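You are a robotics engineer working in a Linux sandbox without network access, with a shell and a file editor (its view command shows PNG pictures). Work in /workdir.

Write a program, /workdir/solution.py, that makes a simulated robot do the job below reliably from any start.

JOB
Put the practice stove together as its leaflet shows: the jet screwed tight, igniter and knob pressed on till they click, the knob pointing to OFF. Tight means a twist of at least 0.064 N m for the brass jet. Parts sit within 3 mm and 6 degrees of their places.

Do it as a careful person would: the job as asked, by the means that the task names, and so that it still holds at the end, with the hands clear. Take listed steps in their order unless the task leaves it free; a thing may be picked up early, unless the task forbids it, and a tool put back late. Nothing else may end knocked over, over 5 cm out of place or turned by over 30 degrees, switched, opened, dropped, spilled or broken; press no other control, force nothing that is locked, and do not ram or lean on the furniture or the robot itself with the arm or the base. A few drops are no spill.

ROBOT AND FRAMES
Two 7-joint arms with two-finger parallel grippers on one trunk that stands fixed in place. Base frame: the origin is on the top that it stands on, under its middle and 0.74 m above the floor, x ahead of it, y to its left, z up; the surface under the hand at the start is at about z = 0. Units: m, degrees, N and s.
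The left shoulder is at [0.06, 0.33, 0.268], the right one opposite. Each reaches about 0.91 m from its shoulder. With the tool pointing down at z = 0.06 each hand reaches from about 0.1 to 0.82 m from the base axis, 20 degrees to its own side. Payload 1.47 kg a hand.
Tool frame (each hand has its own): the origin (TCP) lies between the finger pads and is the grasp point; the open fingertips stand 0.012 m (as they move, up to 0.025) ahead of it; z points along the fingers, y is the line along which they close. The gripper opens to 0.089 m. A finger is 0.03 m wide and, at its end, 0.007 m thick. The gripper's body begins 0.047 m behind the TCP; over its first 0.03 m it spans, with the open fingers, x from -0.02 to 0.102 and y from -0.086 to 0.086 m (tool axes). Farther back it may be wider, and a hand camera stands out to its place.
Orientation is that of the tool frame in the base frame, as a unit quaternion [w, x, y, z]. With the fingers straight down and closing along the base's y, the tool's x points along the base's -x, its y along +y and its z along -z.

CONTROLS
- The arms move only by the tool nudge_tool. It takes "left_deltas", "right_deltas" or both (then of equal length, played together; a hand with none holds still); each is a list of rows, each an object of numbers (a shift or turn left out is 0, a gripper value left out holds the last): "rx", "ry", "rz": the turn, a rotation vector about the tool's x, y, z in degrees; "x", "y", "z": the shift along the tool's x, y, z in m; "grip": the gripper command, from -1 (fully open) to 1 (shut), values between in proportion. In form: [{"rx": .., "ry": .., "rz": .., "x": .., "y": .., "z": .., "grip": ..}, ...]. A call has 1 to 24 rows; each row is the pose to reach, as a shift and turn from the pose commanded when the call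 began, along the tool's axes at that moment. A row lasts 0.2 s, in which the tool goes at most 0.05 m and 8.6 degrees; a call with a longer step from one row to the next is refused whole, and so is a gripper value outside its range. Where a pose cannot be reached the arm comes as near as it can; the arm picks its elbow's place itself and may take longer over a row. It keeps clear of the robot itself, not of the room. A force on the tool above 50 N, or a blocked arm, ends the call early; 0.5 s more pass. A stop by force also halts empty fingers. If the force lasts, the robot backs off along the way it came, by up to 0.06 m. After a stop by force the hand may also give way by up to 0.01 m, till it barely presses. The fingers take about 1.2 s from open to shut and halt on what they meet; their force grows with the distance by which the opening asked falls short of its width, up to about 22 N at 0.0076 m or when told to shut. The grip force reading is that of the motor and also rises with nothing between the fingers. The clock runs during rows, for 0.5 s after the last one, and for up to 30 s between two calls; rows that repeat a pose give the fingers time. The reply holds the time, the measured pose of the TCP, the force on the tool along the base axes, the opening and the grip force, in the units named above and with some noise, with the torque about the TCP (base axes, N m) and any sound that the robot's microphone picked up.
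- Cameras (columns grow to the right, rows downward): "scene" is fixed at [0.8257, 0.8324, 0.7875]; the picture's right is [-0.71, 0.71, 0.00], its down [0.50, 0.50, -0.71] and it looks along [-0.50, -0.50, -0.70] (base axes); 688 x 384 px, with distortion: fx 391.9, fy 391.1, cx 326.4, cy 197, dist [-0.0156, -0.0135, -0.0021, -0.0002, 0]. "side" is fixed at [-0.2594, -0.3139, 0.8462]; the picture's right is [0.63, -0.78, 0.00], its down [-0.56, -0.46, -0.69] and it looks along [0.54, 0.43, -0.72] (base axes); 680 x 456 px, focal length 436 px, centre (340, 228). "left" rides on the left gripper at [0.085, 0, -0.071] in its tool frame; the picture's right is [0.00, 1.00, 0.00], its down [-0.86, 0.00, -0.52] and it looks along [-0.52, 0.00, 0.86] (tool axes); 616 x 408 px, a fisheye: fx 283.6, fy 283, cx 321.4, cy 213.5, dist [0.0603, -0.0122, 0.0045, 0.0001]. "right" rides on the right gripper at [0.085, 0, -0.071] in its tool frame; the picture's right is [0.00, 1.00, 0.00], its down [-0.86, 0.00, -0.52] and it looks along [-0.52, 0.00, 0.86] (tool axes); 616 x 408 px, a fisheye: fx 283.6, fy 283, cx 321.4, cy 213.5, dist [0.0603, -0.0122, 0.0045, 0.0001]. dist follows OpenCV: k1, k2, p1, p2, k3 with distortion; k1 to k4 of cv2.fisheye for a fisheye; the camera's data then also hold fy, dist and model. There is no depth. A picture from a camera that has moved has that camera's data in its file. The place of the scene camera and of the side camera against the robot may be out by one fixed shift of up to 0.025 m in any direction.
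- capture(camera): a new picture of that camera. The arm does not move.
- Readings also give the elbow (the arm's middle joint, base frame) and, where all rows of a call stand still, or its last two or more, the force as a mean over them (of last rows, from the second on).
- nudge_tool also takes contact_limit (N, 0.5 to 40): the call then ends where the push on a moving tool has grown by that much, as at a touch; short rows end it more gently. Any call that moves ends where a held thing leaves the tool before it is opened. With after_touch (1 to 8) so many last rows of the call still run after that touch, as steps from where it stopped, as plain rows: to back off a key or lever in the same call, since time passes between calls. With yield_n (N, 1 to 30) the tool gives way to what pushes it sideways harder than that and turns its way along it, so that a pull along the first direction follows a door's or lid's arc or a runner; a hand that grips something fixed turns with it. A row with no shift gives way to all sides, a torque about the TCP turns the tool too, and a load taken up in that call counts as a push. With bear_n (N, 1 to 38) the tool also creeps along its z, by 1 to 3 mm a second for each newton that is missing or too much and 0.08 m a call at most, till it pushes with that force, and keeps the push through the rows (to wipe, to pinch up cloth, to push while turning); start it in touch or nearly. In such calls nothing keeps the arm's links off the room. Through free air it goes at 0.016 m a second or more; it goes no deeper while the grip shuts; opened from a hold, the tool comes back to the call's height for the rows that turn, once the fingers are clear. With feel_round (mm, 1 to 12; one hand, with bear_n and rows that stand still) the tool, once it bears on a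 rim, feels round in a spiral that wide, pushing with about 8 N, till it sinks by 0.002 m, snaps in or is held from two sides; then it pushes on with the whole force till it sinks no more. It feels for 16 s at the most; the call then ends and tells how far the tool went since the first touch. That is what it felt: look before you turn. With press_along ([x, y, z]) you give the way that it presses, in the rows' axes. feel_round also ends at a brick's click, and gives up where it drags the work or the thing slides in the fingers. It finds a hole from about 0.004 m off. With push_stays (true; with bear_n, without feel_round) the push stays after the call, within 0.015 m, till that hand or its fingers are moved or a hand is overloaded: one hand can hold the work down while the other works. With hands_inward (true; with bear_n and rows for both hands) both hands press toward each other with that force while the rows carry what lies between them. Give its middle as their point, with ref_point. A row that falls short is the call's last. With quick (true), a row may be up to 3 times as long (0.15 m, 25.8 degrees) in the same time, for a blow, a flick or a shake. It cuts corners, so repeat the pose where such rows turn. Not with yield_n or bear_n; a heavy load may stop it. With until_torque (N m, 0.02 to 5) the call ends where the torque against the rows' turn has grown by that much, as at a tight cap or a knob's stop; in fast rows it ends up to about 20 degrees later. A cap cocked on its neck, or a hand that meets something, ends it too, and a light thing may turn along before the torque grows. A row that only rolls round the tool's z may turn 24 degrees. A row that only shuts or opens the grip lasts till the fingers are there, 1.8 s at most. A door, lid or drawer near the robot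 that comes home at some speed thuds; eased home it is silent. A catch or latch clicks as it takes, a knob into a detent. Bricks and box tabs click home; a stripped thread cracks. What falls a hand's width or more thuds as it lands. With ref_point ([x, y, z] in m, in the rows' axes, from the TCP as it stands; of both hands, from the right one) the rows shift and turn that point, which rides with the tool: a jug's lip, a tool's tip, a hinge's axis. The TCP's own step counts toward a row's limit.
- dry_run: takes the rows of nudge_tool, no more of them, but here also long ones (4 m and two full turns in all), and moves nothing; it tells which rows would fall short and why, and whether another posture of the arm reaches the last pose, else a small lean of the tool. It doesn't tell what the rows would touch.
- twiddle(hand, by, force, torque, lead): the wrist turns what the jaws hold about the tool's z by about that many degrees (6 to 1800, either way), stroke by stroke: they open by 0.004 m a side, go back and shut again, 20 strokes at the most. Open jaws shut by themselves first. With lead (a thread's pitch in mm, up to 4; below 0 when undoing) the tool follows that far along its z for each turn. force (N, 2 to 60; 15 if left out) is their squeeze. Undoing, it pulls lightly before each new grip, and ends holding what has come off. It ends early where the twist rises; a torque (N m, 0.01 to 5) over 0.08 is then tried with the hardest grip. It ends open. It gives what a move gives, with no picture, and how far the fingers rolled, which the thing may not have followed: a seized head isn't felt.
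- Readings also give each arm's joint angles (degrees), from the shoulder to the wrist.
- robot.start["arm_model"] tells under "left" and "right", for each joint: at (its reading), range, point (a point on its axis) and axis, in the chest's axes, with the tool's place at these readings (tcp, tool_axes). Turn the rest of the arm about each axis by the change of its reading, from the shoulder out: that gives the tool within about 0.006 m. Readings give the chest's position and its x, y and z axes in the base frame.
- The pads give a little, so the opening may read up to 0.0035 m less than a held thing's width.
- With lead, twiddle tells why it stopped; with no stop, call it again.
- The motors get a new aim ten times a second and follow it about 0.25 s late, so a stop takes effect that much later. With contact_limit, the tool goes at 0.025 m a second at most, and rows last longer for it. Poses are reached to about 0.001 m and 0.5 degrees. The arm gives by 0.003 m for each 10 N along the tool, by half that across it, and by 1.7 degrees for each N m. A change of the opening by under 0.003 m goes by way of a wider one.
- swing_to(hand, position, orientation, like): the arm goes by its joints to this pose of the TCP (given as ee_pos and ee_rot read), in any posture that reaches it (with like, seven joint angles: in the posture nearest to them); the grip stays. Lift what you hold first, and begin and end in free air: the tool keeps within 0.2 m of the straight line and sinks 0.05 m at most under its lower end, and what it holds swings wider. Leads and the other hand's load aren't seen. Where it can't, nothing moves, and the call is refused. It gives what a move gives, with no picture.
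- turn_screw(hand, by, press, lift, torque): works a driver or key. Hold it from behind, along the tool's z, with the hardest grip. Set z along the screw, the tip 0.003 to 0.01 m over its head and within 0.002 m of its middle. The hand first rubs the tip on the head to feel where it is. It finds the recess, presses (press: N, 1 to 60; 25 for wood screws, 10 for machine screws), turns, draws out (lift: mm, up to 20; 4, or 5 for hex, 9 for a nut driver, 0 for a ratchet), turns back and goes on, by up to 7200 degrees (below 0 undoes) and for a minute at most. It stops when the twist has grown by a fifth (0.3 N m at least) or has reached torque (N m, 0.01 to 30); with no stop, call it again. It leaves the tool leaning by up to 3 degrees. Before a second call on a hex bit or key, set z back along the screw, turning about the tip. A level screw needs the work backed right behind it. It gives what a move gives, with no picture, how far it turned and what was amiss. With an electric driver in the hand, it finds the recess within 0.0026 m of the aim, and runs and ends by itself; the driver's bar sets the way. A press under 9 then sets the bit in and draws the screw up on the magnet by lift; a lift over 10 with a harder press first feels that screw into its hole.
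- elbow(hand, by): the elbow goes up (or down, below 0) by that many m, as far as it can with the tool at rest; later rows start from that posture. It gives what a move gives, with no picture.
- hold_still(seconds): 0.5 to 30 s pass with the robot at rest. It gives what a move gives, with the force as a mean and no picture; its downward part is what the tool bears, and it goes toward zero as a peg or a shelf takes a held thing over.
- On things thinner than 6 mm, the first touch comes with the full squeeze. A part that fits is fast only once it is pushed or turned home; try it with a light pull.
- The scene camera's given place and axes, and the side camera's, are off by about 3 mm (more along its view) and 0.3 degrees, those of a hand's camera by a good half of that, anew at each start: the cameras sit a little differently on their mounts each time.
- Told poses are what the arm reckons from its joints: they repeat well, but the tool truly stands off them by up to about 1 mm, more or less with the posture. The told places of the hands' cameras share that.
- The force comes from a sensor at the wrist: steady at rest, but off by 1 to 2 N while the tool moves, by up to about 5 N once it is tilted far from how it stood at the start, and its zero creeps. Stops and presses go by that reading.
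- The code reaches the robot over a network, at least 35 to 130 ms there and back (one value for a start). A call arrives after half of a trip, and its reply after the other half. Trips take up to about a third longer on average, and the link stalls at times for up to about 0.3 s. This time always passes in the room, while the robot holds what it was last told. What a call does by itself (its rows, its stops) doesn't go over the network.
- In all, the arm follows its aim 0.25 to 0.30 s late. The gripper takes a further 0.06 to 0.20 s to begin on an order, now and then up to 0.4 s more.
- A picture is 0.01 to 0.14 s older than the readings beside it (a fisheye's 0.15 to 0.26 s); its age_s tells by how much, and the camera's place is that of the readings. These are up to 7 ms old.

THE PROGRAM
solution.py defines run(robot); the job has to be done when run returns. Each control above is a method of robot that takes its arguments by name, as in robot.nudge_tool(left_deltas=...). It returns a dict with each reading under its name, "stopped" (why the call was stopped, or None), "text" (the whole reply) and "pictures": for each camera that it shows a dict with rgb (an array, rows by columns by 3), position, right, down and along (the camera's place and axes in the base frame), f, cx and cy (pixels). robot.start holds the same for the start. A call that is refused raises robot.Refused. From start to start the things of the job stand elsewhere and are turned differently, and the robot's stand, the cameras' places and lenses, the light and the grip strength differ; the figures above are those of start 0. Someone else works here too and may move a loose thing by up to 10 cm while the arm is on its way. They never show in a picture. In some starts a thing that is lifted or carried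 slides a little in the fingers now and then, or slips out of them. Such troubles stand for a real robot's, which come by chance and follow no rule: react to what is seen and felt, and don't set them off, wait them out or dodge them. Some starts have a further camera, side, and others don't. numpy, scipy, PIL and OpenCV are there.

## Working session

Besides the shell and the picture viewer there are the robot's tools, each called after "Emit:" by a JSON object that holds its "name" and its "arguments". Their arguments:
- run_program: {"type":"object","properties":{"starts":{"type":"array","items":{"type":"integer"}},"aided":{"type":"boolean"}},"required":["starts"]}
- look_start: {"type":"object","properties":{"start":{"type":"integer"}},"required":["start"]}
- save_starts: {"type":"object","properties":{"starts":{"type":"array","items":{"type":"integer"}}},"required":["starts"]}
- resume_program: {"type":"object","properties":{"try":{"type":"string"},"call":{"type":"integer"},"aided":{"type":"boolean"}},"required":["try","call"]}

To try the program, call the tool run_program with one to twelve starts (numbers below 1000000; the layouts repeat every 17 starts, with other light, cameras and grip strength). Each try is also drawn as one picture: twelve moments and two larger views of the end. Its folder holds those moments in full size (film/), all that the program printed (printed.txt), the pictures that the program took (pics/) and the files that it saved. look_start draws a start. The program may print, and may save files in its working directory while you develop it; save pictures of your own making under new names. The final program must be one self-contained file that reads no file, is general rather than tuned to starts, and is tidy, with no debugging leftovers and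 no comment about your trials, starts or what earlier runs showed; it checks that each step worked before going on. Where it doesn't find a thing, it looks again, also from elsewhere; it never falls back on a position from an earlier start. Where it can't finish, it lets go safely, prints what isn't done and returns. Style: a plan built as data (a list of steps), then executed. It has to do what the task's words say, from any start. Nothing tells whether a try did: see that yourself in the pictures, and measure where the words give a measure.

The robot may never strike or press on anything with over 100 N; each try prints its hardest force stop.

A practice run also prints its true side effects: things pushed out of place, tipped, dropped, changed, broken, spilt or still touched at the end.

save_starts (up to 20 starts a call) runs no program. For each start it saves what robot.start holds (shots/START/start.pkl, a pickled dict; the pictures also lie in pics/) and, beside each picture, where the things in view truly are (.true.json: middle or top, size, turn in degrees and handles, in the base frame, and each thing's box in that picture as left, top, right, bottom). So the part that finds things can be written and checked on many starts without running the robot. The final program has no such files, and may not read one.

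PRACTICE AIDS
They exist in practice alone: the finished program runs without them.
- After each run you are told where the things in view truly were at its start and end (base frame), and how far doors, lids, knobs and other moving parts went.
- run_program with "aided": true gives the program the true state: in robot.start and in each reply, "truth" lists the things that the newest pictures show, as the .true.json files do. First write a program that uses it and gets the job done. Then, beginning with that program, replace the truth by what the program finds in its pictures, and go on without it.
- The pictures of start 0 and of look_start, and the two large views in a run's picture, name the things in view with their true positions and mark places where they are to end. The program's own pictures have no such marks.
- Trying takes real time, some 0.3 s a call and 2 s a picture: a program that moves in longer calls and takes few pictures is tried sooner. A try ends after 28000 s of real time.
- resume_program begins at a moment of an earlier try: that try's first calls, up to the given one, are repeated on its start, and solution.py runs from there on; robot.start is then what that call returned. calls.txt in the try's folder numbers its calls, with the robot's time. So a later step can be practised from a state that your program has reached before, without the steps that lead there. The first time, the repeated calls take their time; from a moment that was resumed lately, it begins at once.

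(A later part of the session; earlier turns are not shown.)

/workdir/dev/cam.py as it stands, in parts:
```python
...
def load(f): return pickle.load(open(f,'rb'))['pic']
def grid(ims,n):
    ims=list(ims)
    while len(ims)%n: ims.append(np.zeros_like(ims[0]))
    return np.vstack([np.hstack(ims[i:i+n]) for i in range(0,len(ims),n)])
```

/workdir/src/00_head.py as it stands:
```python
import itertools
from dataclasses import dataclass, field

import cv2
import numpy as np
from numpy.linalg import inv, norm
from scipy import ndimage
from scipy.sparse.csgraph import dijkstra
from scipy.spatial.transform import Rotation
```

```bash
cd /workdir; cat src/20_kinematics.py src/40_motion.py
```

```text
# ---------------------------------------------------------------- the arms' shape and reach

FULL_OPENING = 0.089
FINGER_HALF_WIDTH = 0.015

# Balls round the right arm as it stands straight up: link, x, y, z from the shoulder, radius. The left mirrors it.
ARM_BALLS = np.array([
    (0, 0, 0, -0.27, 0.064), (0, -0.06, 0, -0.24, 0.035), (0, 0, 0, -0.22, 0.05), (0, 0, 0, -0.19, 0.05),
    (0, 0, 0, -0.16, 0.05), (0, 0, 0, -0.13, 0.05), (1, 0, 0, -0.1, 0.05), (1, 0, 0, -0.07, 0.05),
    (1, 0, 0, -0.035, 0.052), (1, 0, 0, 0, 0.054), (2, 0, 0.06, 0, 0.058), (2, 0, 0.065, 0.06, 0.052),
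    (2, 0, 0.055, 0.11, 0.055), (2, 0, 0, 0.12, 0.05), (2, 0, 0, 0.175, 0.05), (3, 0.015, -0.01, 0.235, 0.056),
    (3, 0.0525, 0.005, 0.293, 0.056), (4, 0.0525, -0.055, 0.293, 0.055), (4, 0.01, -0.055, 0.345, 0.055),
    (4, -0.025, -0.02, 0.39, 0.056), (4, -0.025, 0, 0.44, 0.046), (5, -0.025, -0.005, 0.49, 0.045),
    (5, -0.025, -0.05, 0.535, 0.04), (5, -0.025, -0.06, 0.585, 0.038), (5, -0.025, -0.05, 0.635, 0.042),
    (6, -0.03, 0, 0.635, 0.046), (6, -0.07, 0, 0.64, 0.046), (6, -0.101, 0, 0.625, 0.044),
    (6, -0.101, 0, 0.67, 0.044)])
# Balls round the gripper's body and its camera: x, y, z in the tool frame, radius.
HAND_BALLS = np.array([
    (0, 0, -0.175, 0.045), (0, -0.012, -0.135, 0.042), (0, 0.012, -0.135, 0.042), (0, -0.02, -0.1, 0.037),
    (0, 0.02, -0.1, 0.037), (-0.04, 0, -0.1, 0.027), (0.055, 0, -0.113, 0.012), (0.093, 0, -0.084, 0.024),
    *((x, y, -0.062, 0.017) for x in (-0.013, 0.013) for y in (-0.038, -0.013, 0.013, 0.038))])


def fingertip(opening):
    """How far the fingertips stand ahead of the TCP; they swing on 55 mm links."""
    return 0.0253 - 1.05 * (0.055 - np.sqrt(0.055 ** 2 - (opening / 2 - 0.01) ** 2))


def hand_balls(opening):
    tip, side = fingertip(opening), opening / 2
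    knuckle = np.array([np.interp(opening, (0, 0.045, 0.089), values)
                        for values in ((0.044, 0.064, 0.078), (-0.042, -0.049, -0.067))])
    root = np.array([side + 0.009, tip - 0.05])
    finger = [(x, side + 0.004, tip - 0.009, 0.005) for x in (-0.011, 0, 0.011)]
    finger += [(x, side + 0.006, tip - back, 0.008) for x in (-0.008, 0.008) for back in (0.02, 0.034)]
    finger += [(0, *(root + share * (knuckle - root)), 0.012) for share in (0, 0.5, 1)]
    return np.vstack([HAND_BALLS, finger, np.array(finger) * (1, -1, 1, 1)])


@dataclass
class Solid:
    """A box, or an upright cylinder, that the arms keep clear of."""
    pose: np.ndarray
    half: tuple
    round: bool = False

    @staticmethod
    def block(pose, xs, ys, zs):
        low, high = np.array([xs, ys, zs]).T
        return Solid(pose @ frame((low + high) / 2), (high - low) / 2)

    @staticmethod
    def drum(pose, radius, height):
        return Solid(pose @ upright(z=height / 2), (radius, radius, height / 2), True)

    def distance(self, points):
        local = np.abs((points - self.pose[:3, 3]) @ self.pose[:3, :3])
        if self.round:
            local = np.stack([np.hypot(local[..., 0], local[..., 1]), local[..., 2]], -1)
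        gap = local - self.half[-local.shape[-1]:]
        return norm(np.maximum(gap, 0), axis=-1) + np.minimum(gap.max(-1), 0)


TABLE = Solid.block(upright(), (-2, 2), (-2, 2), (-1, 0))
TRUNK = [Solid.drum(upright(), 0.054, 0.09), Solid.block(upright(), (-0.12, 0.045), (-0.035, 0.035), (0.05, 0.16)),
         Solid.drum(upright(-0.085), 0.06, 0.9)]


class Chain:
    """Kinematics of one arm, for many postures at once. Angles are the joints' readings."""

    def __init__(self, start, name):
        model = start["arm_model"][name]
        chest = frame(start["chest position"], np.array(start["chest axes"]).T)
        self.limits = np.array(model["range"], float)
        self.points = apply(chest, model["point"])
        self.axes = np.array(model["axis"]) @ chest[:3, :3].T
        self.axes /= norm(self.axes, axis=1, keepdims=True)
        self.tcp = chest @ frame(model["tcp"], Rotation.from_matrix(np.array(model["tool_axes"]).T).as_matrix())
        straight = self.links(-np.array([model["at"]]))[0]
        self.points = np.array([apply(link, point) for link, point in zip(straight, self.points)])
        self.axes = np.array([link[:3, :3] @ axis for link, axis in zip(straight, self.axes)])
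        self.tcp = straight[-1] @ self.tcp
        self.shoulder = self.points[0]
        self.sense = np.sign(self.axes[0, 2])

    def links(self, postures):
        """How each of the eight links has moved from the straight posture."""
        links = np.tile(np.eye(4), (len(postures), 8, 1, 1))
        for joint, (point, axis) in enumerate(zip(self.points, self.axes)):
            angle = np.radians(postures[:, joint])[:, None, None]
            cross = np.cross(np.eye(3), axis)
            step = links[:, joint + 1]
            step[:, :3, :3] += np.sin(angle) * cross + (1 - np.cos(angle)) * (cross @ cross)
            step[:, :3, 3] = point - step[:, :3, :3] @ point
            links[:, joint + 1] = links[:, joint] @ step
        return links

    def pose(self, posture):
        return self.links(np.array([posture]))[0, -1] @ self.tcp

    def solve(self, poses, seeds, rounds=30):
        """Postures near the seeds, with the third joint kept, and which of them reach their poses."""
        postures, free = np.array(seeds, float), [0, 1, 3, 4, 5, 6]
        for _ in range(rounds):
            links = self.links(postures)
            tool = links[:, -1] @ self.tcp
            turn = Rotation.from_matrix(poses[:, :3, :3] @ tool[:, :3, :3].transpose(0, 2, 1)).as_rotvec()
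            error = np.c_[poses[:, :3, 3] - tool[:, :3, 3], 0.25 * turn]
            links = links[:, free]
            axes = np.einsum("njab,jb->nja", links[..., :3, :3], self.axes[free])
            points = np.einsum("njab,jb->nja", links[..., :3, :3], self.points[free]) + links[..., :3, 3]
            slope = np.concatenate([np.cross(axes, tool[:, None, :3, 3] - points), 0.25 * axes], axis=2)
            step = np.linalg.solve(slope @ slope.transpose(0, 2, 1) + 2e-4 * np.eye(6), slope @ error[..., None])
            step = np.degrees(step[..., 0])
            postures[:, free] += step * np.minimum(1, 25 / (np.abs(step).max(1, keepdims=True) + 1e-9))
        postures[:, ::2] = wrap(postures[:, ::2])
        return postures, (norm(error, axis=1) < 2e-4) & (self.play(postures) > 4) & (postures[:, 3] > 25)

    def play(self, postures):
        """Degrees to the nearest joint limit."""
        return np.minimum(postures - self.limits[:, 0], self.limits[:, 1] - postures).min(-1)

    def postures_for(self, poses, twists=(0, -25, 25), wrists=(0,)):
        """Postures that reach the poses, and the index of the pose for each."""
        index, seeds = [], []
        for number, pose in enumerate(poses):
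            offset = pose[:3, 3] - 0.25 * pose[:3, 2] - self.shoulder
            bearing = np.degrees(np.arctan2(offset[1], offset[0]))
            lean, bend = (np.interp(norm(offset[:2]), (0.15, 0.4, 0.7), ends) for ends in ((-45, -10, 50), (165, 135, 55)))
            for twist, wrist in itertools.product(twists, wrists):
                roll = self.sense * (bearing - yaw_of(pose)) + wrist
                seeds.append((self.sense * bearing - twist, lean, twist, bend, wrist,
                              (180 - lean - bend) * np.cos(np.radians(wrist)), roll))
                index.append(number)
        postures, good = self.solve(np.array(poses)[index], seeds)
        return postures[good], np.array(index)[good]

    def balls(self, postures, tool_balls):
        """Centres (posture, ball, 3) and radii of the balls round the arm, then of those that ride with the tool."""
        link = np.r_[ARM_BALLS[:, 0].astype(int), np.full(len(tool_balls), 7)]
        centres = np.vstack([ARM_BALLS[:, 1:4] * (1, self.sense, 1) + self.shoulder,
                             apply(self.tcp, tool_balls[:, :3])])
        links = self.links(postures)[:, link]
        return (np.einsum("nkab,kb->nka", links[..., :3, :3], centres) + links[..., :3, 3],
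                np.r_[ARM_BALLS[:, 4], tool_balls[:, 3]])


# ---------------------------------------------------------------- moving the arms

NO_BALLS = np.zeros((0, 4))
LOWER_ARM = np.flatnonzero(ARM_BALLS[:, 0] <= 2)
FIRST_MOVING = np.flatnonzero(ARM_BALLS[:, 0] >= 2)[0]
FIRST_OUTER = np.flatnonzero(ARM_BALLS[:, 0] >= 5)[0]


class Trouble(Exception):
    """Something went wrong that another attempt may mend."""


class Dropped(Trouble):
    """The held part has left the fingers."""


class Rig:
    """The robot, its newest readings and the things that its arms must keep clear of."""

    def __init__(self, robot):
        self.robot = robot
        self.now = dict(robot.start)
        self.solids = {}
        self.arms = [Arm(self, "left"), Arm(self, "right")]

    def call(self, control, **arguments):
        reply = getattr(self.robot, control)(**arguments)
        self.now.update(reply)
        return reply

    def obstacles(self, without=()):
        return [solid for name, group in self.solids.items() if name not in without for solid in group]


class Arm:
    def __init__(self, rig, name):
        self.rig, self.name = rig, name
        self.chain = Chain(rig.robot.start, name)
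        self.mount_error = np.eye(4)
        self.load = NO_BALLS
        self.side = np.sign(self.chain.shoulder[1])
        self.rest = np.array([-35.0, -35, 0, 135, 0, 80, -90])

    def reading(self, name):
        return np.array(self.rig.now[f"{self.name}_{name}"], float)

    @property
    def other(self):
        return next(arm for arm in self.rig.arms if arm is not self)

    @property
    def posture(self):
        return self.reading("joint angles")

    @property
    def opening(self):
        return float(np.clip(self.reading("opening"), 0, FULL_OPENING))

    @property
    def pose(self):
        return frame(self.reading("ee_pos"), Rotation.from_quat(np.roll(self.reading("ee_rot"), -1)).as_matrix())

    def tool_balls(self, opening=None, load=None):
        return np.vstack([hand_balls(self.opening if opening is None else opening),
                          self.load if load is None else load])

    def clearance(self, postures, tool_balls, obstacles, other_posture=None):
        """For each posture, the least gap to the obstacles and to the robot itself."""
        centres, radii = self.chain.balls(postures, tool_balls)
        others, other_radii = self.other.chain.balls(
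            np.array([self.other.posture if other_posture is None else other_posture]), self.other.tool_balls())
        gaps = np.full(len(postures), np.inf)

        def between(first, first_radii, second, second_radii):
            squares = ((first ** 2).sum(-1)[:, :, None] + (second ** 2).sum(-1)[:, None]
                       - 2 * first @ second.transpose(0, 2, 1))
            return (np.sqrt(np.maximum(squares, 0)) - first_radii[:, None] - second_radii).min((1, 2))

        moving, moving_radii = centres[:, FIRST_MOVING:], radii[FIRST_MOVING:]
        for solid in [TABLE, *TRUNK, *obstacles]:
            gap = solid.distance(moving) - moving_radii
            if solid is TABLE:
                gap = np.where(moving_radii < 0.009, gap + 0.03, gap)
            gaps = np.minimum(gaps, gap.min(1))
        gaps = np.minimum(gaps, between(moving, moving_radii, others, other_radii) - 0.005)
        return np.minimum(gaps, between(centres[:, FIRST_OUTER:], radii[FIRST_OUTER:],
                                        centres[:, LOWER_ARM], radii[LOWER_ARM]) - 0.005)

    def awkwardness(self, postures):
        """Plain postures, with the elbow up and no joint near its limit, cost least."""
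        near_limit = np.maximum(0, 1 - self.chain.play(postures) / 8) + np.maximum(0, np.abs(postures[:, 6]) - 135) / 25
        return (np.abs(postures[:, 2]) / 80 + np.abs(postures[:, 4]) / 120 + near_limit
                + np.maximum(0, 55 - postures[:, 3]) / 30)

    def options(self, poses, tool_balls, obstacles, back_off=0.0, thorough=False):
        """Clear postures for the poses, best first, as (cost, index of the pose, posture).

        With back_off, the way up from the pose must be clear as well; the posture is that of its upper end."""
        kinds = ((0, -25, 25, -55, 55), (0, 90, -90, 170)) if thorough else ((0, -25, 25), (0,))
        postures, index = self.chain.postures_for(poses, *kinds)
        gap, cost = np.full(len(index), np.inf), np.zeros(len(index))
        for rise in np.linspace(0, back_off, 1 + int(np.ceil(back_off / 0.04))):
            if not len(index):
                return []
            raised = np.array([moved(poses[number], rise * UP) for number in index])
            postures, good = self.chain.solve(raised, postures, rounds=6)
            gap = np.minimum(gap, self.clearance(postures, tool_balls, obstacles, self.other.rest))
            cost = np.maximum(cost, self.awkwardness(postures))
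            good &= gap > 0.002
            postures, index, gap, cost = postures[good], index[good], gap[good], cost[good]
        cost += 2 * np.maximum(0, 1 - gap / 0.025) ** 2
        return [(cost[number], index[number], postures[number]) for number in np.argsort(cost)]

    def detours(self, start, goal):
        """Postures worth passing through: over both ends, and round the shoulder at a safe height."""
        poses = [moved(self.chain.pose(end), rise * UP) for end in (start, goal) for rise in (0.05, 0.12, 0.22)]
        raised, good = self.chain.solve(np.array(poses), np.repeat([start, goal], 3, axis=0), rounds=12)
        ring = [(bearing, lean, 0, bend, 0, 180 - lean - bend, roll)
                for bearing in np.linspace(start[0], goal[0], 3) for lean, bend in ((-45, 140), (-15, 110))
                for roll in (start[6], goal[6])]
        return np.vstack([raised[good], ring])

    def route(self, goal):
        """The shortest clear way by the joints to a posture, as a list of postures; None if there is none."""
        start, balls, obstacles = self.posture, self.tool_balls(), self.rig.obstacles()
        nodes = np.vstack([start, goal, self.detours(start, goal)])
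        room = self.clearance(nodes, balls, obstacles)
        room[2:] = np.inf
        weights = (1, 1.5, 1, 1, 0.7, 0.7, 0.2)
        lengths = norm((nodes[:, None] - nodes) * weights, axis=2) + 8
        checked = set()
        while True:
            distance, before = dijkstra(lengths, indices=0, return_predecessors=True)
            if not np.isfinite(distance[1]):
                return None
            path = [1]
            while path[0] != 0:
                path.insert(0, before[path[0]])
            for a, b in set(zip(path, path[1:])) - checked:
                steps = np.linspace(nodes[a], nodes[b], 3 + int(np.abs(nodes[a] - nodes[b]).max() / 2.5))
                tcp = (self.chain.links(steps)[:, -1] @ self.chain.tcp)[:, :3, 3]
                needed = np.minimum.reduce([np.full(len(steps), 0.025),
                                            room[a] - 0.002 + 0.15 * norm(tcp - tcp[0], axis=1),
                                            room[b] - 0.002 + 0.15 * norm(tcp - tcp[-1], axis=1)])
                checked.add((a, b))
                if (self.clearance(steps, balls, obstacles) < needed).any():
                    lengths[a, b] = np.inf
            if np.isfinite(lengths[path[:-1], path[1:]]).all():
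                return list(nodes[path[1:]])

    def check(self, reply):
        if reply["stopped"] and "left the tool" in reply["stopped"]:
            raise Dropped("the part slipped out of the fingers")
        return reply

    def travel(self, goal):
        """Goes to a posture through free air; False if no way is found."""
        if np.abs(self.posture - goal).max() < 1.5 and apart(self.pose, self.chain.pose(goal)) < 0.001:
            return True
        way = self.route(goal)
        if way is None:
            return False
        for node in way:
            start = self.posture
            pieces = 1 + int(np.abs(node - start)[:6].max() / 45)
            for posture in np.linspace(start, node, pieces + 1)[1:]:
                pose = self.chain.pose(posture)
                try:
                    reply = self.rig.call("swing_to", hand=self.name, position=pose[:3, 3].tolist(),
                                          orientation=np.roll(Rotation.from_matrix(pose[:3, :3]).as_quat(), 1).tolist(),
                                          like=posture.tolist())
                except self.rig.robot.Refused:
                    return False
                if self.check(reply)["stopped"]:
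                    raise Trouble(f"the {self.name} arm was stopped on its way: {reply['stopped']}")
        return True

    def park(self):
        if np.abs(self.posture - self.rest).max() > 5 and not self.travel(self.rest):
            raise Trouble(f"the {self.name} arm finds no way to its rest")

    def go_to_any(self, poses, back_off=0.0):
        """Goes to the handiest of the poses; returns it, or None."""
        self.other.park()
        for thorough in (False, True):
            options = self.options(poses, self.tool_balls(), self.rig.obstacles(), back_off, thorough)
            options.sort(key=lambda option: option[0] + np.abs(option[2] - self.posture).max() / 150)
            for _, number, posture in options[:5]:
                if self.travel(posture):
                    return poses[number]
        return None

    def rows_to(self, pose, step):
        change = inv(self.pose) @ pose
        change = np.r_[change[:3, 3], unspin(change[:3, :3])]
        count = int(np.ceil(max(norm(change[:3]) / step, norm(change[3:]) / 8, 0.01)))
        count = min(count, 24)
        return [dict(zip(("x", "y", "z", "rx", "ry", "rz"), (change * row / count).tolist()))
                for row in range(1, count + 1)]

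    def nudge(self, rows, **how):
        return self.check(self.rig.call("nudge_tool", **{f"{self.name}_deltas": rows}, **how))

    def move(self, pose, step=0.02, **how):
        """Moves the tool in a straight line; True if it met something."""
        return bool(self.nudge(self.rows_to(pose, step), **how)["stopped"])

    def settle(self, pose):
        """Moves to a pose nearby as exactly as the arm can."""
        for _ in range(3):
            self.move(pose)
            miss = inv(self.pose) @ pose
            if norm(miss[:3, 3]) < 0.00025 and norm(unspin(miss[:3, :3])) < 0.3:
                return
        if norm(miss[:3, 3]) > 0.002:
            raise Trouble(f"the {self.name} arm does not reach its aim")

    def set_opening(self, opening):
        self.nudge([{"grip": float(np.clip(1 - 2 * opening / FULL_OPENING, -1, 1))}])

    def force(self):
        """Mean force on the tool at rest."""
        self.rig.call("hold_still", seconds=0.5)
        return self.reading("mean force")

    def look(self):
        self.rig.call("hold_still", seconds=0.5)
        return View(self.rig.call("capture", camera=self.name)["pictures"][self.name], self)
```

```bash
cd /workdir; cat dev/cam.py dev/meas.py dev/x_common.py dev/x_survey.py; ls runs; ls runs/010_start17
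```

```text
import numpy as np, cv2, pickle
def project(c,P):
    P=np.asarray(P,float); d=P-c['position']
    x=d@c['right']; y=d@c['down']; z=d@c['along']
    fy=c.get('fy',c['f']); k=c.get('dist')
    if c.get('model')=='fisheye':
        r=np.hypot(x,y)+1e-12; t=np.arctan2(r,z); t2=t*t
        s=t*(1+t2*(k[0]+t2*(k[1]+t2*(k[2]+t2*k[3]))))/r
        a,b=x*s,y*s
    else:
        a,b=x/z,y/z
        if k is not None:
            r2=a*a+b*b; g=1+r2*(k[0]+r2*(k[1]+r2*k[4]))
            a,b=a*g+2*k[2]*a*b+k[3]*(r2+2*a*a), b*g+k[2]*(r2+2*b*b)+2*k[3]*a*b
    return np.stack([c['f']*a+c['cx'],fy*b+c['cy']],-1)
def plane(c,o,u,v,w,h,res,interp=cv2.INTER_CUBIC):
    a,b=np.meshgrid((np.arange(w)-(w-1)/2)*res,(np.arange(h)-(h-1)/2)*res)
    P=np.array(o)+a[...,None]*np.array(u)+b[...,None]*np.array(v)
    uv=project(c,P).astype(np.float32)
    return cv2.remap(c['rgb'],uv[...,0],uv[...,1],interp)[:,:,::-1]
def load(f): return pickle.load(open(f,'rb'))['pic']
def grid(ims,n):
    ims=list(ims)
    while len(ims)%n: ims.append(np.zeros_like(ims[0]))
    return np.vstack([np.hstack(ims[i:i+n]) for i in range(0,len(ims),n)])
import pickle,sys
exec(open('/workdir/src/00_head.py').read()); exec(open('/workdir/src/10_geometry.py').read())
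from cam import project, grid
np.set_printoptions(precision=4,suppress=True,linewidth=200)
def cam_of(c,d):
    T=frame(c['position'],np.array([c['right'],c['down'],c['along']]).T)@frame(d[:3]/1000,spin(d[3:]))
    e=dict(c); e['position']=T[:3,3]; e['right'],e['down'],e['along']=T[:3,:3].T
    return e
def hull_samples(c,P,gap=3):
    d=P-c['position']; a=d.mean(0); a/=norm(a); u=np.cross(a,c['down']); u/=norm(u); v=np.cross(a,u)
    xy=np.c_[d@u,d@v]/(d@a)[:,None]
    h=cv2.convexHull(xy.astype(np.float32),returnPoints=False)[:,0]; g=np.roll(h,-1)
    uv=project(c,P); L=norm(uv[g]-uv[h],axis=1); s=np.r_[0,np.cumsum(L)]
    t=np.arange(0.3,s[-1],min(gap,s[-1]/24)); k=np.searchsorted(s,t)-1; f=(t-s[k])/L[k]
    return h[k],g[k],f
def at(P,i,j,f): return P[i]*(1-f[:,None])+P[j]*f[:,None]
def edges(img,uv,n,reach,sign):
    s=np.arange(-reach-1,reach+1.01,0.25); t=n[:,::-1]*[1,-1]
    prof=0
    for o in(-0.7,0,0.7):
        q=(uv+o*t)[:,None]+s[None,:,None]*n[:,None]
        prof=prof+cv2.remap(img,q[...,0].astype(np.float32),q[...,1].astype(np.float32),cv2.INTER_CUBIC)/3
    g=ndimage.gaussian_filter1d(prof,2.5,axis=1,order=1,mode='nearest')*4
    g=norm(g,axis=2) if sign==0 else sign*(g if g.ndim==2 else g.mean(2))
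    g=g[:,3:-3]; s=s[3:-3]
    k=np.clip(g.argmax(1),1,len(s)-2); r=np.arange(len(k)); a,b,cc=g[r,k-1],g[r,k],g[r,k+1]
    ok=(b>=a)&(b>=cc)
    return s[k]+0.25*np.clip(0.5*(a-cc)/np.minimum(a-2*b+cc,-1e-9),-1,1),b*ok
def chan(c,name):
    f=c['rgb'].astype(np.float32)
    if name=='rgb': return f,0
    if name=='dark': return f.mean(2),1
    if name=='light': return f.mean(2),-1
    if name=='green': return 2*(f[...,1]-(f[...,0]+f[...,2])/2),1
    if name=='ungreen': return 2*(f[...,1]-(f[...,0]+f[...,2])/2),-1
    if name=='blue': return f[...,2]*1.25-f[...,0],1
def solve(model,x0,sig,cams,reaches=(7,5,3,2,2,2),minstr=4,mask=None,out=None,zoom=None):
    names=list(x0); x=np.array([x0[k] for k in names]+[0]*7,float); xp=x.copy()
    sg=np.array([sig.get(k,5) for k in names]+[2,2,2,.2,.2,.2,0.15])
    if 'cam' in sig: x[-7:-1]=xp[-7:-1]=sig['cam']; sg[-7:-1]*=0.02
    M=lambda x: model(type('P',(),dict(zip(names,x))))
    for reach in reaches:
        obs=[]
        for ci,c in enumerate(cams):
            e=cam_of(c,x[-7:-1])
            for pi,(P,ch,*flt) in enumerate(M(x)):
                P=P/1000
                if ((P-e['position'])@e['along']).min()<0.01: continue
                i,j,f=hull_samples(e,P); Q=at(P,i,j,f); uv=project(e,Q); t=project(e,Q+0.01*(P[j]-P[i]))-uv
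                n=t[:,::-1]*[1,-1]; n/=norm(n,axis=1)[:,None]; n*=np.sign(((uv-uv.mean(0))*n).sum(1))[:,None]
                img,sn=chan(c,ch); off,st=edges(img,uv,n,reach,sn)
                ok=(st>minstr)&(uv>6).all(1)&(uv<[609,401]).all(1)&(norm(uv-[321,213],axis=1)<310)
                if mask is not None: ok&=~mask[np.clip(uv[:,1],0,407).astype(int),np.clip(uv[:,0],0,615).astype(int)]
                if flt: ok&=flt[0](Q*1000,e)
                obs.append((ci,pi,i[ok],j[ok],f[ok],n[ok],(uv+off[:,None]*n)[ok],sn if ch in('dark','light') else 0))
        def res(x):
            m=M(x); es=[cam_of(c,x[-7:-1]) for c in cams]
            return np.concatenate([((project(es[ci],at(m[pi][0]/1000,i,j,f))-tg)*n).sum(1)+x[-1]*sn for ci,pi,i,j,f,n,tg,sn in obs])
        r=res(x); J=np.array([(res(x+1e-3*np.eye(len(x))[k])-r)/1e-3 for k in range(len(x))]).T
        dx=np.zeros(len(x))
        for it in range(8):
            w=1/(1+((r+J@dx)/(0.2*reach))**2)/0.5**2
            Hh=J.T@(J*w[:,None])+np.diag(sg**-2.); dx=-np.linalg.solve(Hh,J.T@(w*r)+(x-xp)/sg**2)
        x+=dx
    sd=np.sqrt(np.diag(inv(Hh)))
    print('  '.join(f'{k}={a:.2f}({b:.2f})' for k,a,b in zip(names,x,sd)),'\n cam',x[-7:],'med res',np.median(abs(res(x))).round(3),len(r))
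    ims=[]
    for ci,c in enumerate(cams):
        S=4; im=cv2.convertScaleAbs(cv2.resize(c['rgb'][:,:,::-1],None,fx=S,fy=S,interpolation=cv2.INTER_CUBIC),alpha=1.3); e=cam_of(c,x[-7:-1]); m=M(x); U=[]
        for cj,pi,i,j,f,n,tg,sn in obs:
            if cj==ci:
                for u in project(e,at(m[pi][0]/1000,i,j,f)): cv2.circle(im,tuple(((u+0.5)*S).astype(int)),1,(255,255,0),-1); U.append((u+.5)*S)
        if U:
            U=np.array(U); mid=(U.min(0)+U.max(0))/2; sz=int((U.max(0)-U.min(0)).max()+40)
            ims.append(cv2.resize(cv2.getRectSubPix(im,(sz,sz),tuple(mid))[::-1,::-1],(zoom or 400,)*2,interpolation=cv2.INTER_AREA))
    return dict(zip(names,x)),x[-7:-1],ims
def ld(run,*fs): return [pickle.load(open(f'/workdir/runs/{run}/{f}.pkl','rb'))['pic'] for f in fs]
import pickle,time
np.set_printoptions(precision=4,suppress=True,linewidth=200)
def save(tag,arm,v):
    pickle.dump(dict(pic=v.picture,r={k:x for k,x in arm.rig.now.items() if k!='pictures'},arm=arm.name),open(tag+'.pkl','wb'))
def truth_world(rig):
    T={}
    for t in rig.now['truth']:
        n=t['name']
        while n in T: n+='+'
        p=upright(*t['centre'][:2],0,t['yaw']); sx,sy,sz=t['size']
        if n=='burner cup': p=p@upright(0,-0.007,0,90)
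        if n=='practice stove': p=p@upright(-0.056,0,0.07,90)
        T[n]=p
        if n=='stove leaflet':
            p=p@upright(0,-0.0965,0,90)
            rig.solids[n]=[Solid.block(p@frame((0,0,0),spin((0,27,0))),(0,0.15),(-0.21,0.21),(0,0.3))]
        elif n=='practice stove': rig.solids[n]=[Solid.block(p,(-.112,.112),(-.196,.112),(-.07,0))]
        elif sx==sy or n=='burner cup': rig.solids[n]=[Solid.drum(p,sx/2,sz)]
        else: rig.solids[n]=[Solid.block(p,(-sx/2,sx/2),(-sy/2,sy/2),t['foot_top_z'])]
    return T
def rise(rig):
    rows={a.name+'_deltas':[dict(z=-float(max(0,0.36-a.pose[2,3]))*k/3) for k in(1,2,3)] for a in rig.arms}
    rig.call('nudge_tool',**rows)
def run(robot):
    rig=Rig(robot); T=truth_world(rig); sol=rig.solids
    pickle.dump(dict(robot.start),open('start.pkl','wb'))
    rise(rig)
    for arm in rig.arms:
        rig.solids={'unknown':[Solid.block(upright(),(0.4,1),(-1,1),(0,0.28))]}
        for k,(x,y) in enumerate([(0.2,0.52),(0.5,0.42),(0.46,0.12),(0.2,0.1)]):
            z=0.46 if x>0.3 else 0.42
            p=arm.go_to_any([camera_aimed(np.array([x,y*arm.side,0]),z,yaw,31) for yaw in range(0,360,30)])
            save(f'sv_{arm.name}{k}',arm,arm.look())
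        rig.solids=sol
        c=T['practice stove'][:3,3]; b=np.degrees(np.arctan2(*(c-arm.chain.shoulder)[1::-1]))
        for k,(dy,h,w) in enumerate([(-110,0.14,0.089),(0,0.14,0.04),(110,0.14,0.01),(110,0.06,0.089)]):
            arm.set_opening(w)
            p=arm.go_to_any([tool_pose(c+h*UP,b+180+dy)])
            save(f'cal_{arm.name}{k}',arm,arm.look())
        arm.move(moved(arm.pose,0.2*UP),step=0.04)
002_start4
003_start4
004_start4
005_start4
006_start1
007_start10
008_start10
009_start10
010_start17
010_start18
010_start19
010_start20
010_start21
010_start22
010_start23
010_start24
010_start25
010_start27
010_start28
010_start31
cal_left0.pkl
cal_left1.pkl
cal_left2.pkl
cal_left3.pkl
cal_right0.pkl
cal_right1.pkl
cal_right2.pkl
cal_right3.pkl
calls.txt
film
film.png
pics
printed.txt
solution.py
start.pkl
sv_left0.pkl
sv_left1.pkl
sv_left2.pkl
sv_left3.pkl
sv_right0.pkl
sv_right1.pkl
sv_right2.pkl
sv_right3.pkl
```

View /workdir/start0/pics/000_scene.png

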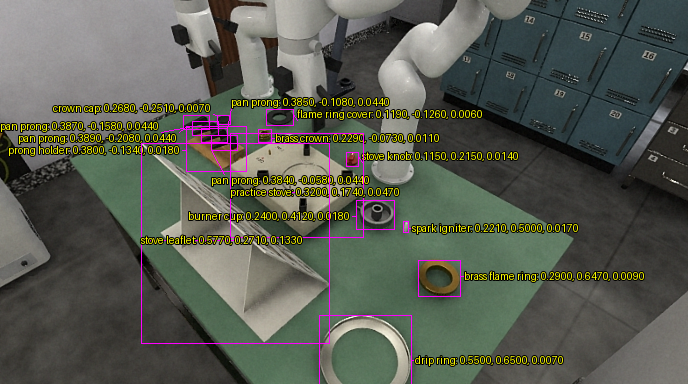

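```bash
cd /workdir/dev; cat > s1.py <<'E'
import sys,pickle,cv2,numpy as np
from cam import *
s=sys.argv[1]
ims=[load(f'/workdir/runs/010_start{s}/sv_{a}{k}.pkl')['rgb'][:,:,::-1] for k in range(4) for a in ('left','right')]
cv2.imwrite('/workdir/v/sv.png',grid(ims,2))
st=pickle.load(open(f'/workdir/runs/010_start{s}/start.pkl','rb'))
for t in st['truth']: print(t)
print({k:(v if k!='rgb' else v.shape) for k,v in load(f'/workdir/runs/010_start{s}/sv_left0.pkl').items()})
print(st.keys())
E
python3 s1.py 17
```

```text
{'name': 'drip ring', 'centre': [0.55, 0.65, 0.007], 'size': [0.178, 0.178, 0.014], 'yaw': -21.0, 'tilt': 0, 'foot_top_z': [0.0, 0.014]}
{'name': 'burner cup', 'centre': [0.24, 0.412, 0.018], 'size': [0.088, 0.102, 0.036], 'yaw': -177.0, 'tilt': 0, 'foot_top_z': [0.0, 0.036]}
{'name': 'brass flame ring', 'centre': [0.29, 0.647, 0.009], 'size': [0.092, 0.092, 0.018], 'yaw': 143.0, 'tilt': 0, 'foot_top_z': [0.0, 0.018]}
{'name': 'flame ring cover', 'centre': [0.119, -0.126, 0.006], 'size': [0.096, 0.096, 0.011], 'yaw': -128.0, 'tilt': 0, 'foot_top_z': [0.0, 0.011]}
{'name': 'brass crown', 'centre': [0.229, -0.073, 0.011], 'size': [0.04, 0.04, 0.022], 'yaw': -16.0, 'tilt': 0, 'foot_top_z': [0.0, 0.022]}
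{'name': 'crown cap', 'centre': [0.268, -0.251, 0.007], 'size': [0.043, 0.043, 0.013], 'yaw': 71.0, 'tilt': 0, 'foot_top_z': [0.0, 0.013]}
{'name': 'pan prong', 'centre': [0.384, -0.058, 0.044], 'size': [0.083, 0.01, 0.074], 'yaw': -178.0, 'tilt': 1, 'foot_top_z': [0.006, 0.082]}
{'name': 'pan prong', 'centre': [0.385, -0.108, 0.044], 'size': [0.083, 0.01, 0.074], 'yaw': -178.0, 'tilt': 1, 'foot_top_z': [0.006, 0.082]}
{'name': 'pan prong', 'centre': [0.387, -0.158, 0.044], 'size': [0.083, 0.01, 0.074], 'yaw': -178.0, 'tilt': 1, 'foot_top_z': [0.006, 0.082]}
{'name': 'pan prong', 'centre': [0.389, -0.208, 0.044], 'size': [0.083, 0.01, 0.074], 'yaw': -178.0, 'tilt': 1, 'foot_top_z': [0.006, 0.082]}
{'name': 'brass jet', 'centre': [0.165, 0.201, 0.008], 'size': [0.014, 0.016, 0.016], 'yaw': -98.0, 'tilt': 0, 'foot_top_z': [0.0, 0.016]}
{'name': 'spark igniter', 'centre': [0.221, 0.5, 0.017], 'size': [0.013, 0.013, 0.034], 'yaw': 177.0, 'tilt': 0, 'foot_top_z': [0.0, 0.034]}
{'name': 'stove knob', 'centre': [0.115, 0.215, 0.014], 'size': [0.038, 0.036, 0.027], 'yaw': 119.0, 'tilt': 0, 'foot_top_z': [0.0, 0.027]}
{'name': 'practice stove', 'centre': [0.32, 0.174, 0.047], 'size': [0.335, 0.224, 0.094], 'yaw': -90.0, 'tilt': 0, 'foot_top_z': [0.0, 0.094]}
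{'name': 'stove leaflet', 'centre': [0.577, 0.271, 0.133], 'size': [0.42, 0.193, 0.265], 'yaw': -89.0, 'tilt': 0, 'foot_top_z': [0.0, 0.265]}
{'name': 'prong holder', 'centre': [0.38, -0.134, 0.018], 'size': [0.2, 0.09, 0.036], 'yaw': -88.0, 'tilt': 0, 'foot_top_z': [0.0, 0.036]}
{'position': array([0.201 , 0.5211, 0.4197]), 'right': array([ 0.8672, -0.4979,  0.0017]), 'down': array([-0.4979, -0.8672,  0.0026]), 'along': array([ 2.0e-04, -3.1e-03, -1.0e+00]), 'f': 283.6, 'cx': 321.4, 'cy': 213.5, 'fy': 283.0, 'dist': array([ 0.0603, -0.0122,  0.0045,  0.0001]), 'model': 'fisheye', 'age_s': 0.175, 'rgb': (408, 616, 3)}
dict_keys(['stopped', 'text', 'clock', 'left_ee_pos', 'left_ee_rot', 'left_force', 'left_torque', 'left_opening', 'left_gripper_force', 'left_joint angles', 'left_elbow', 'right_ee_pos', 'right_ee_rot', 'right_force', 'right_torque', 'right_opening', 'right_gripper_force', 'right_joint angles', 'right_elbow', 'chest position', 'chest axes', 'truth', 'pictures', 'arm_model'])
```

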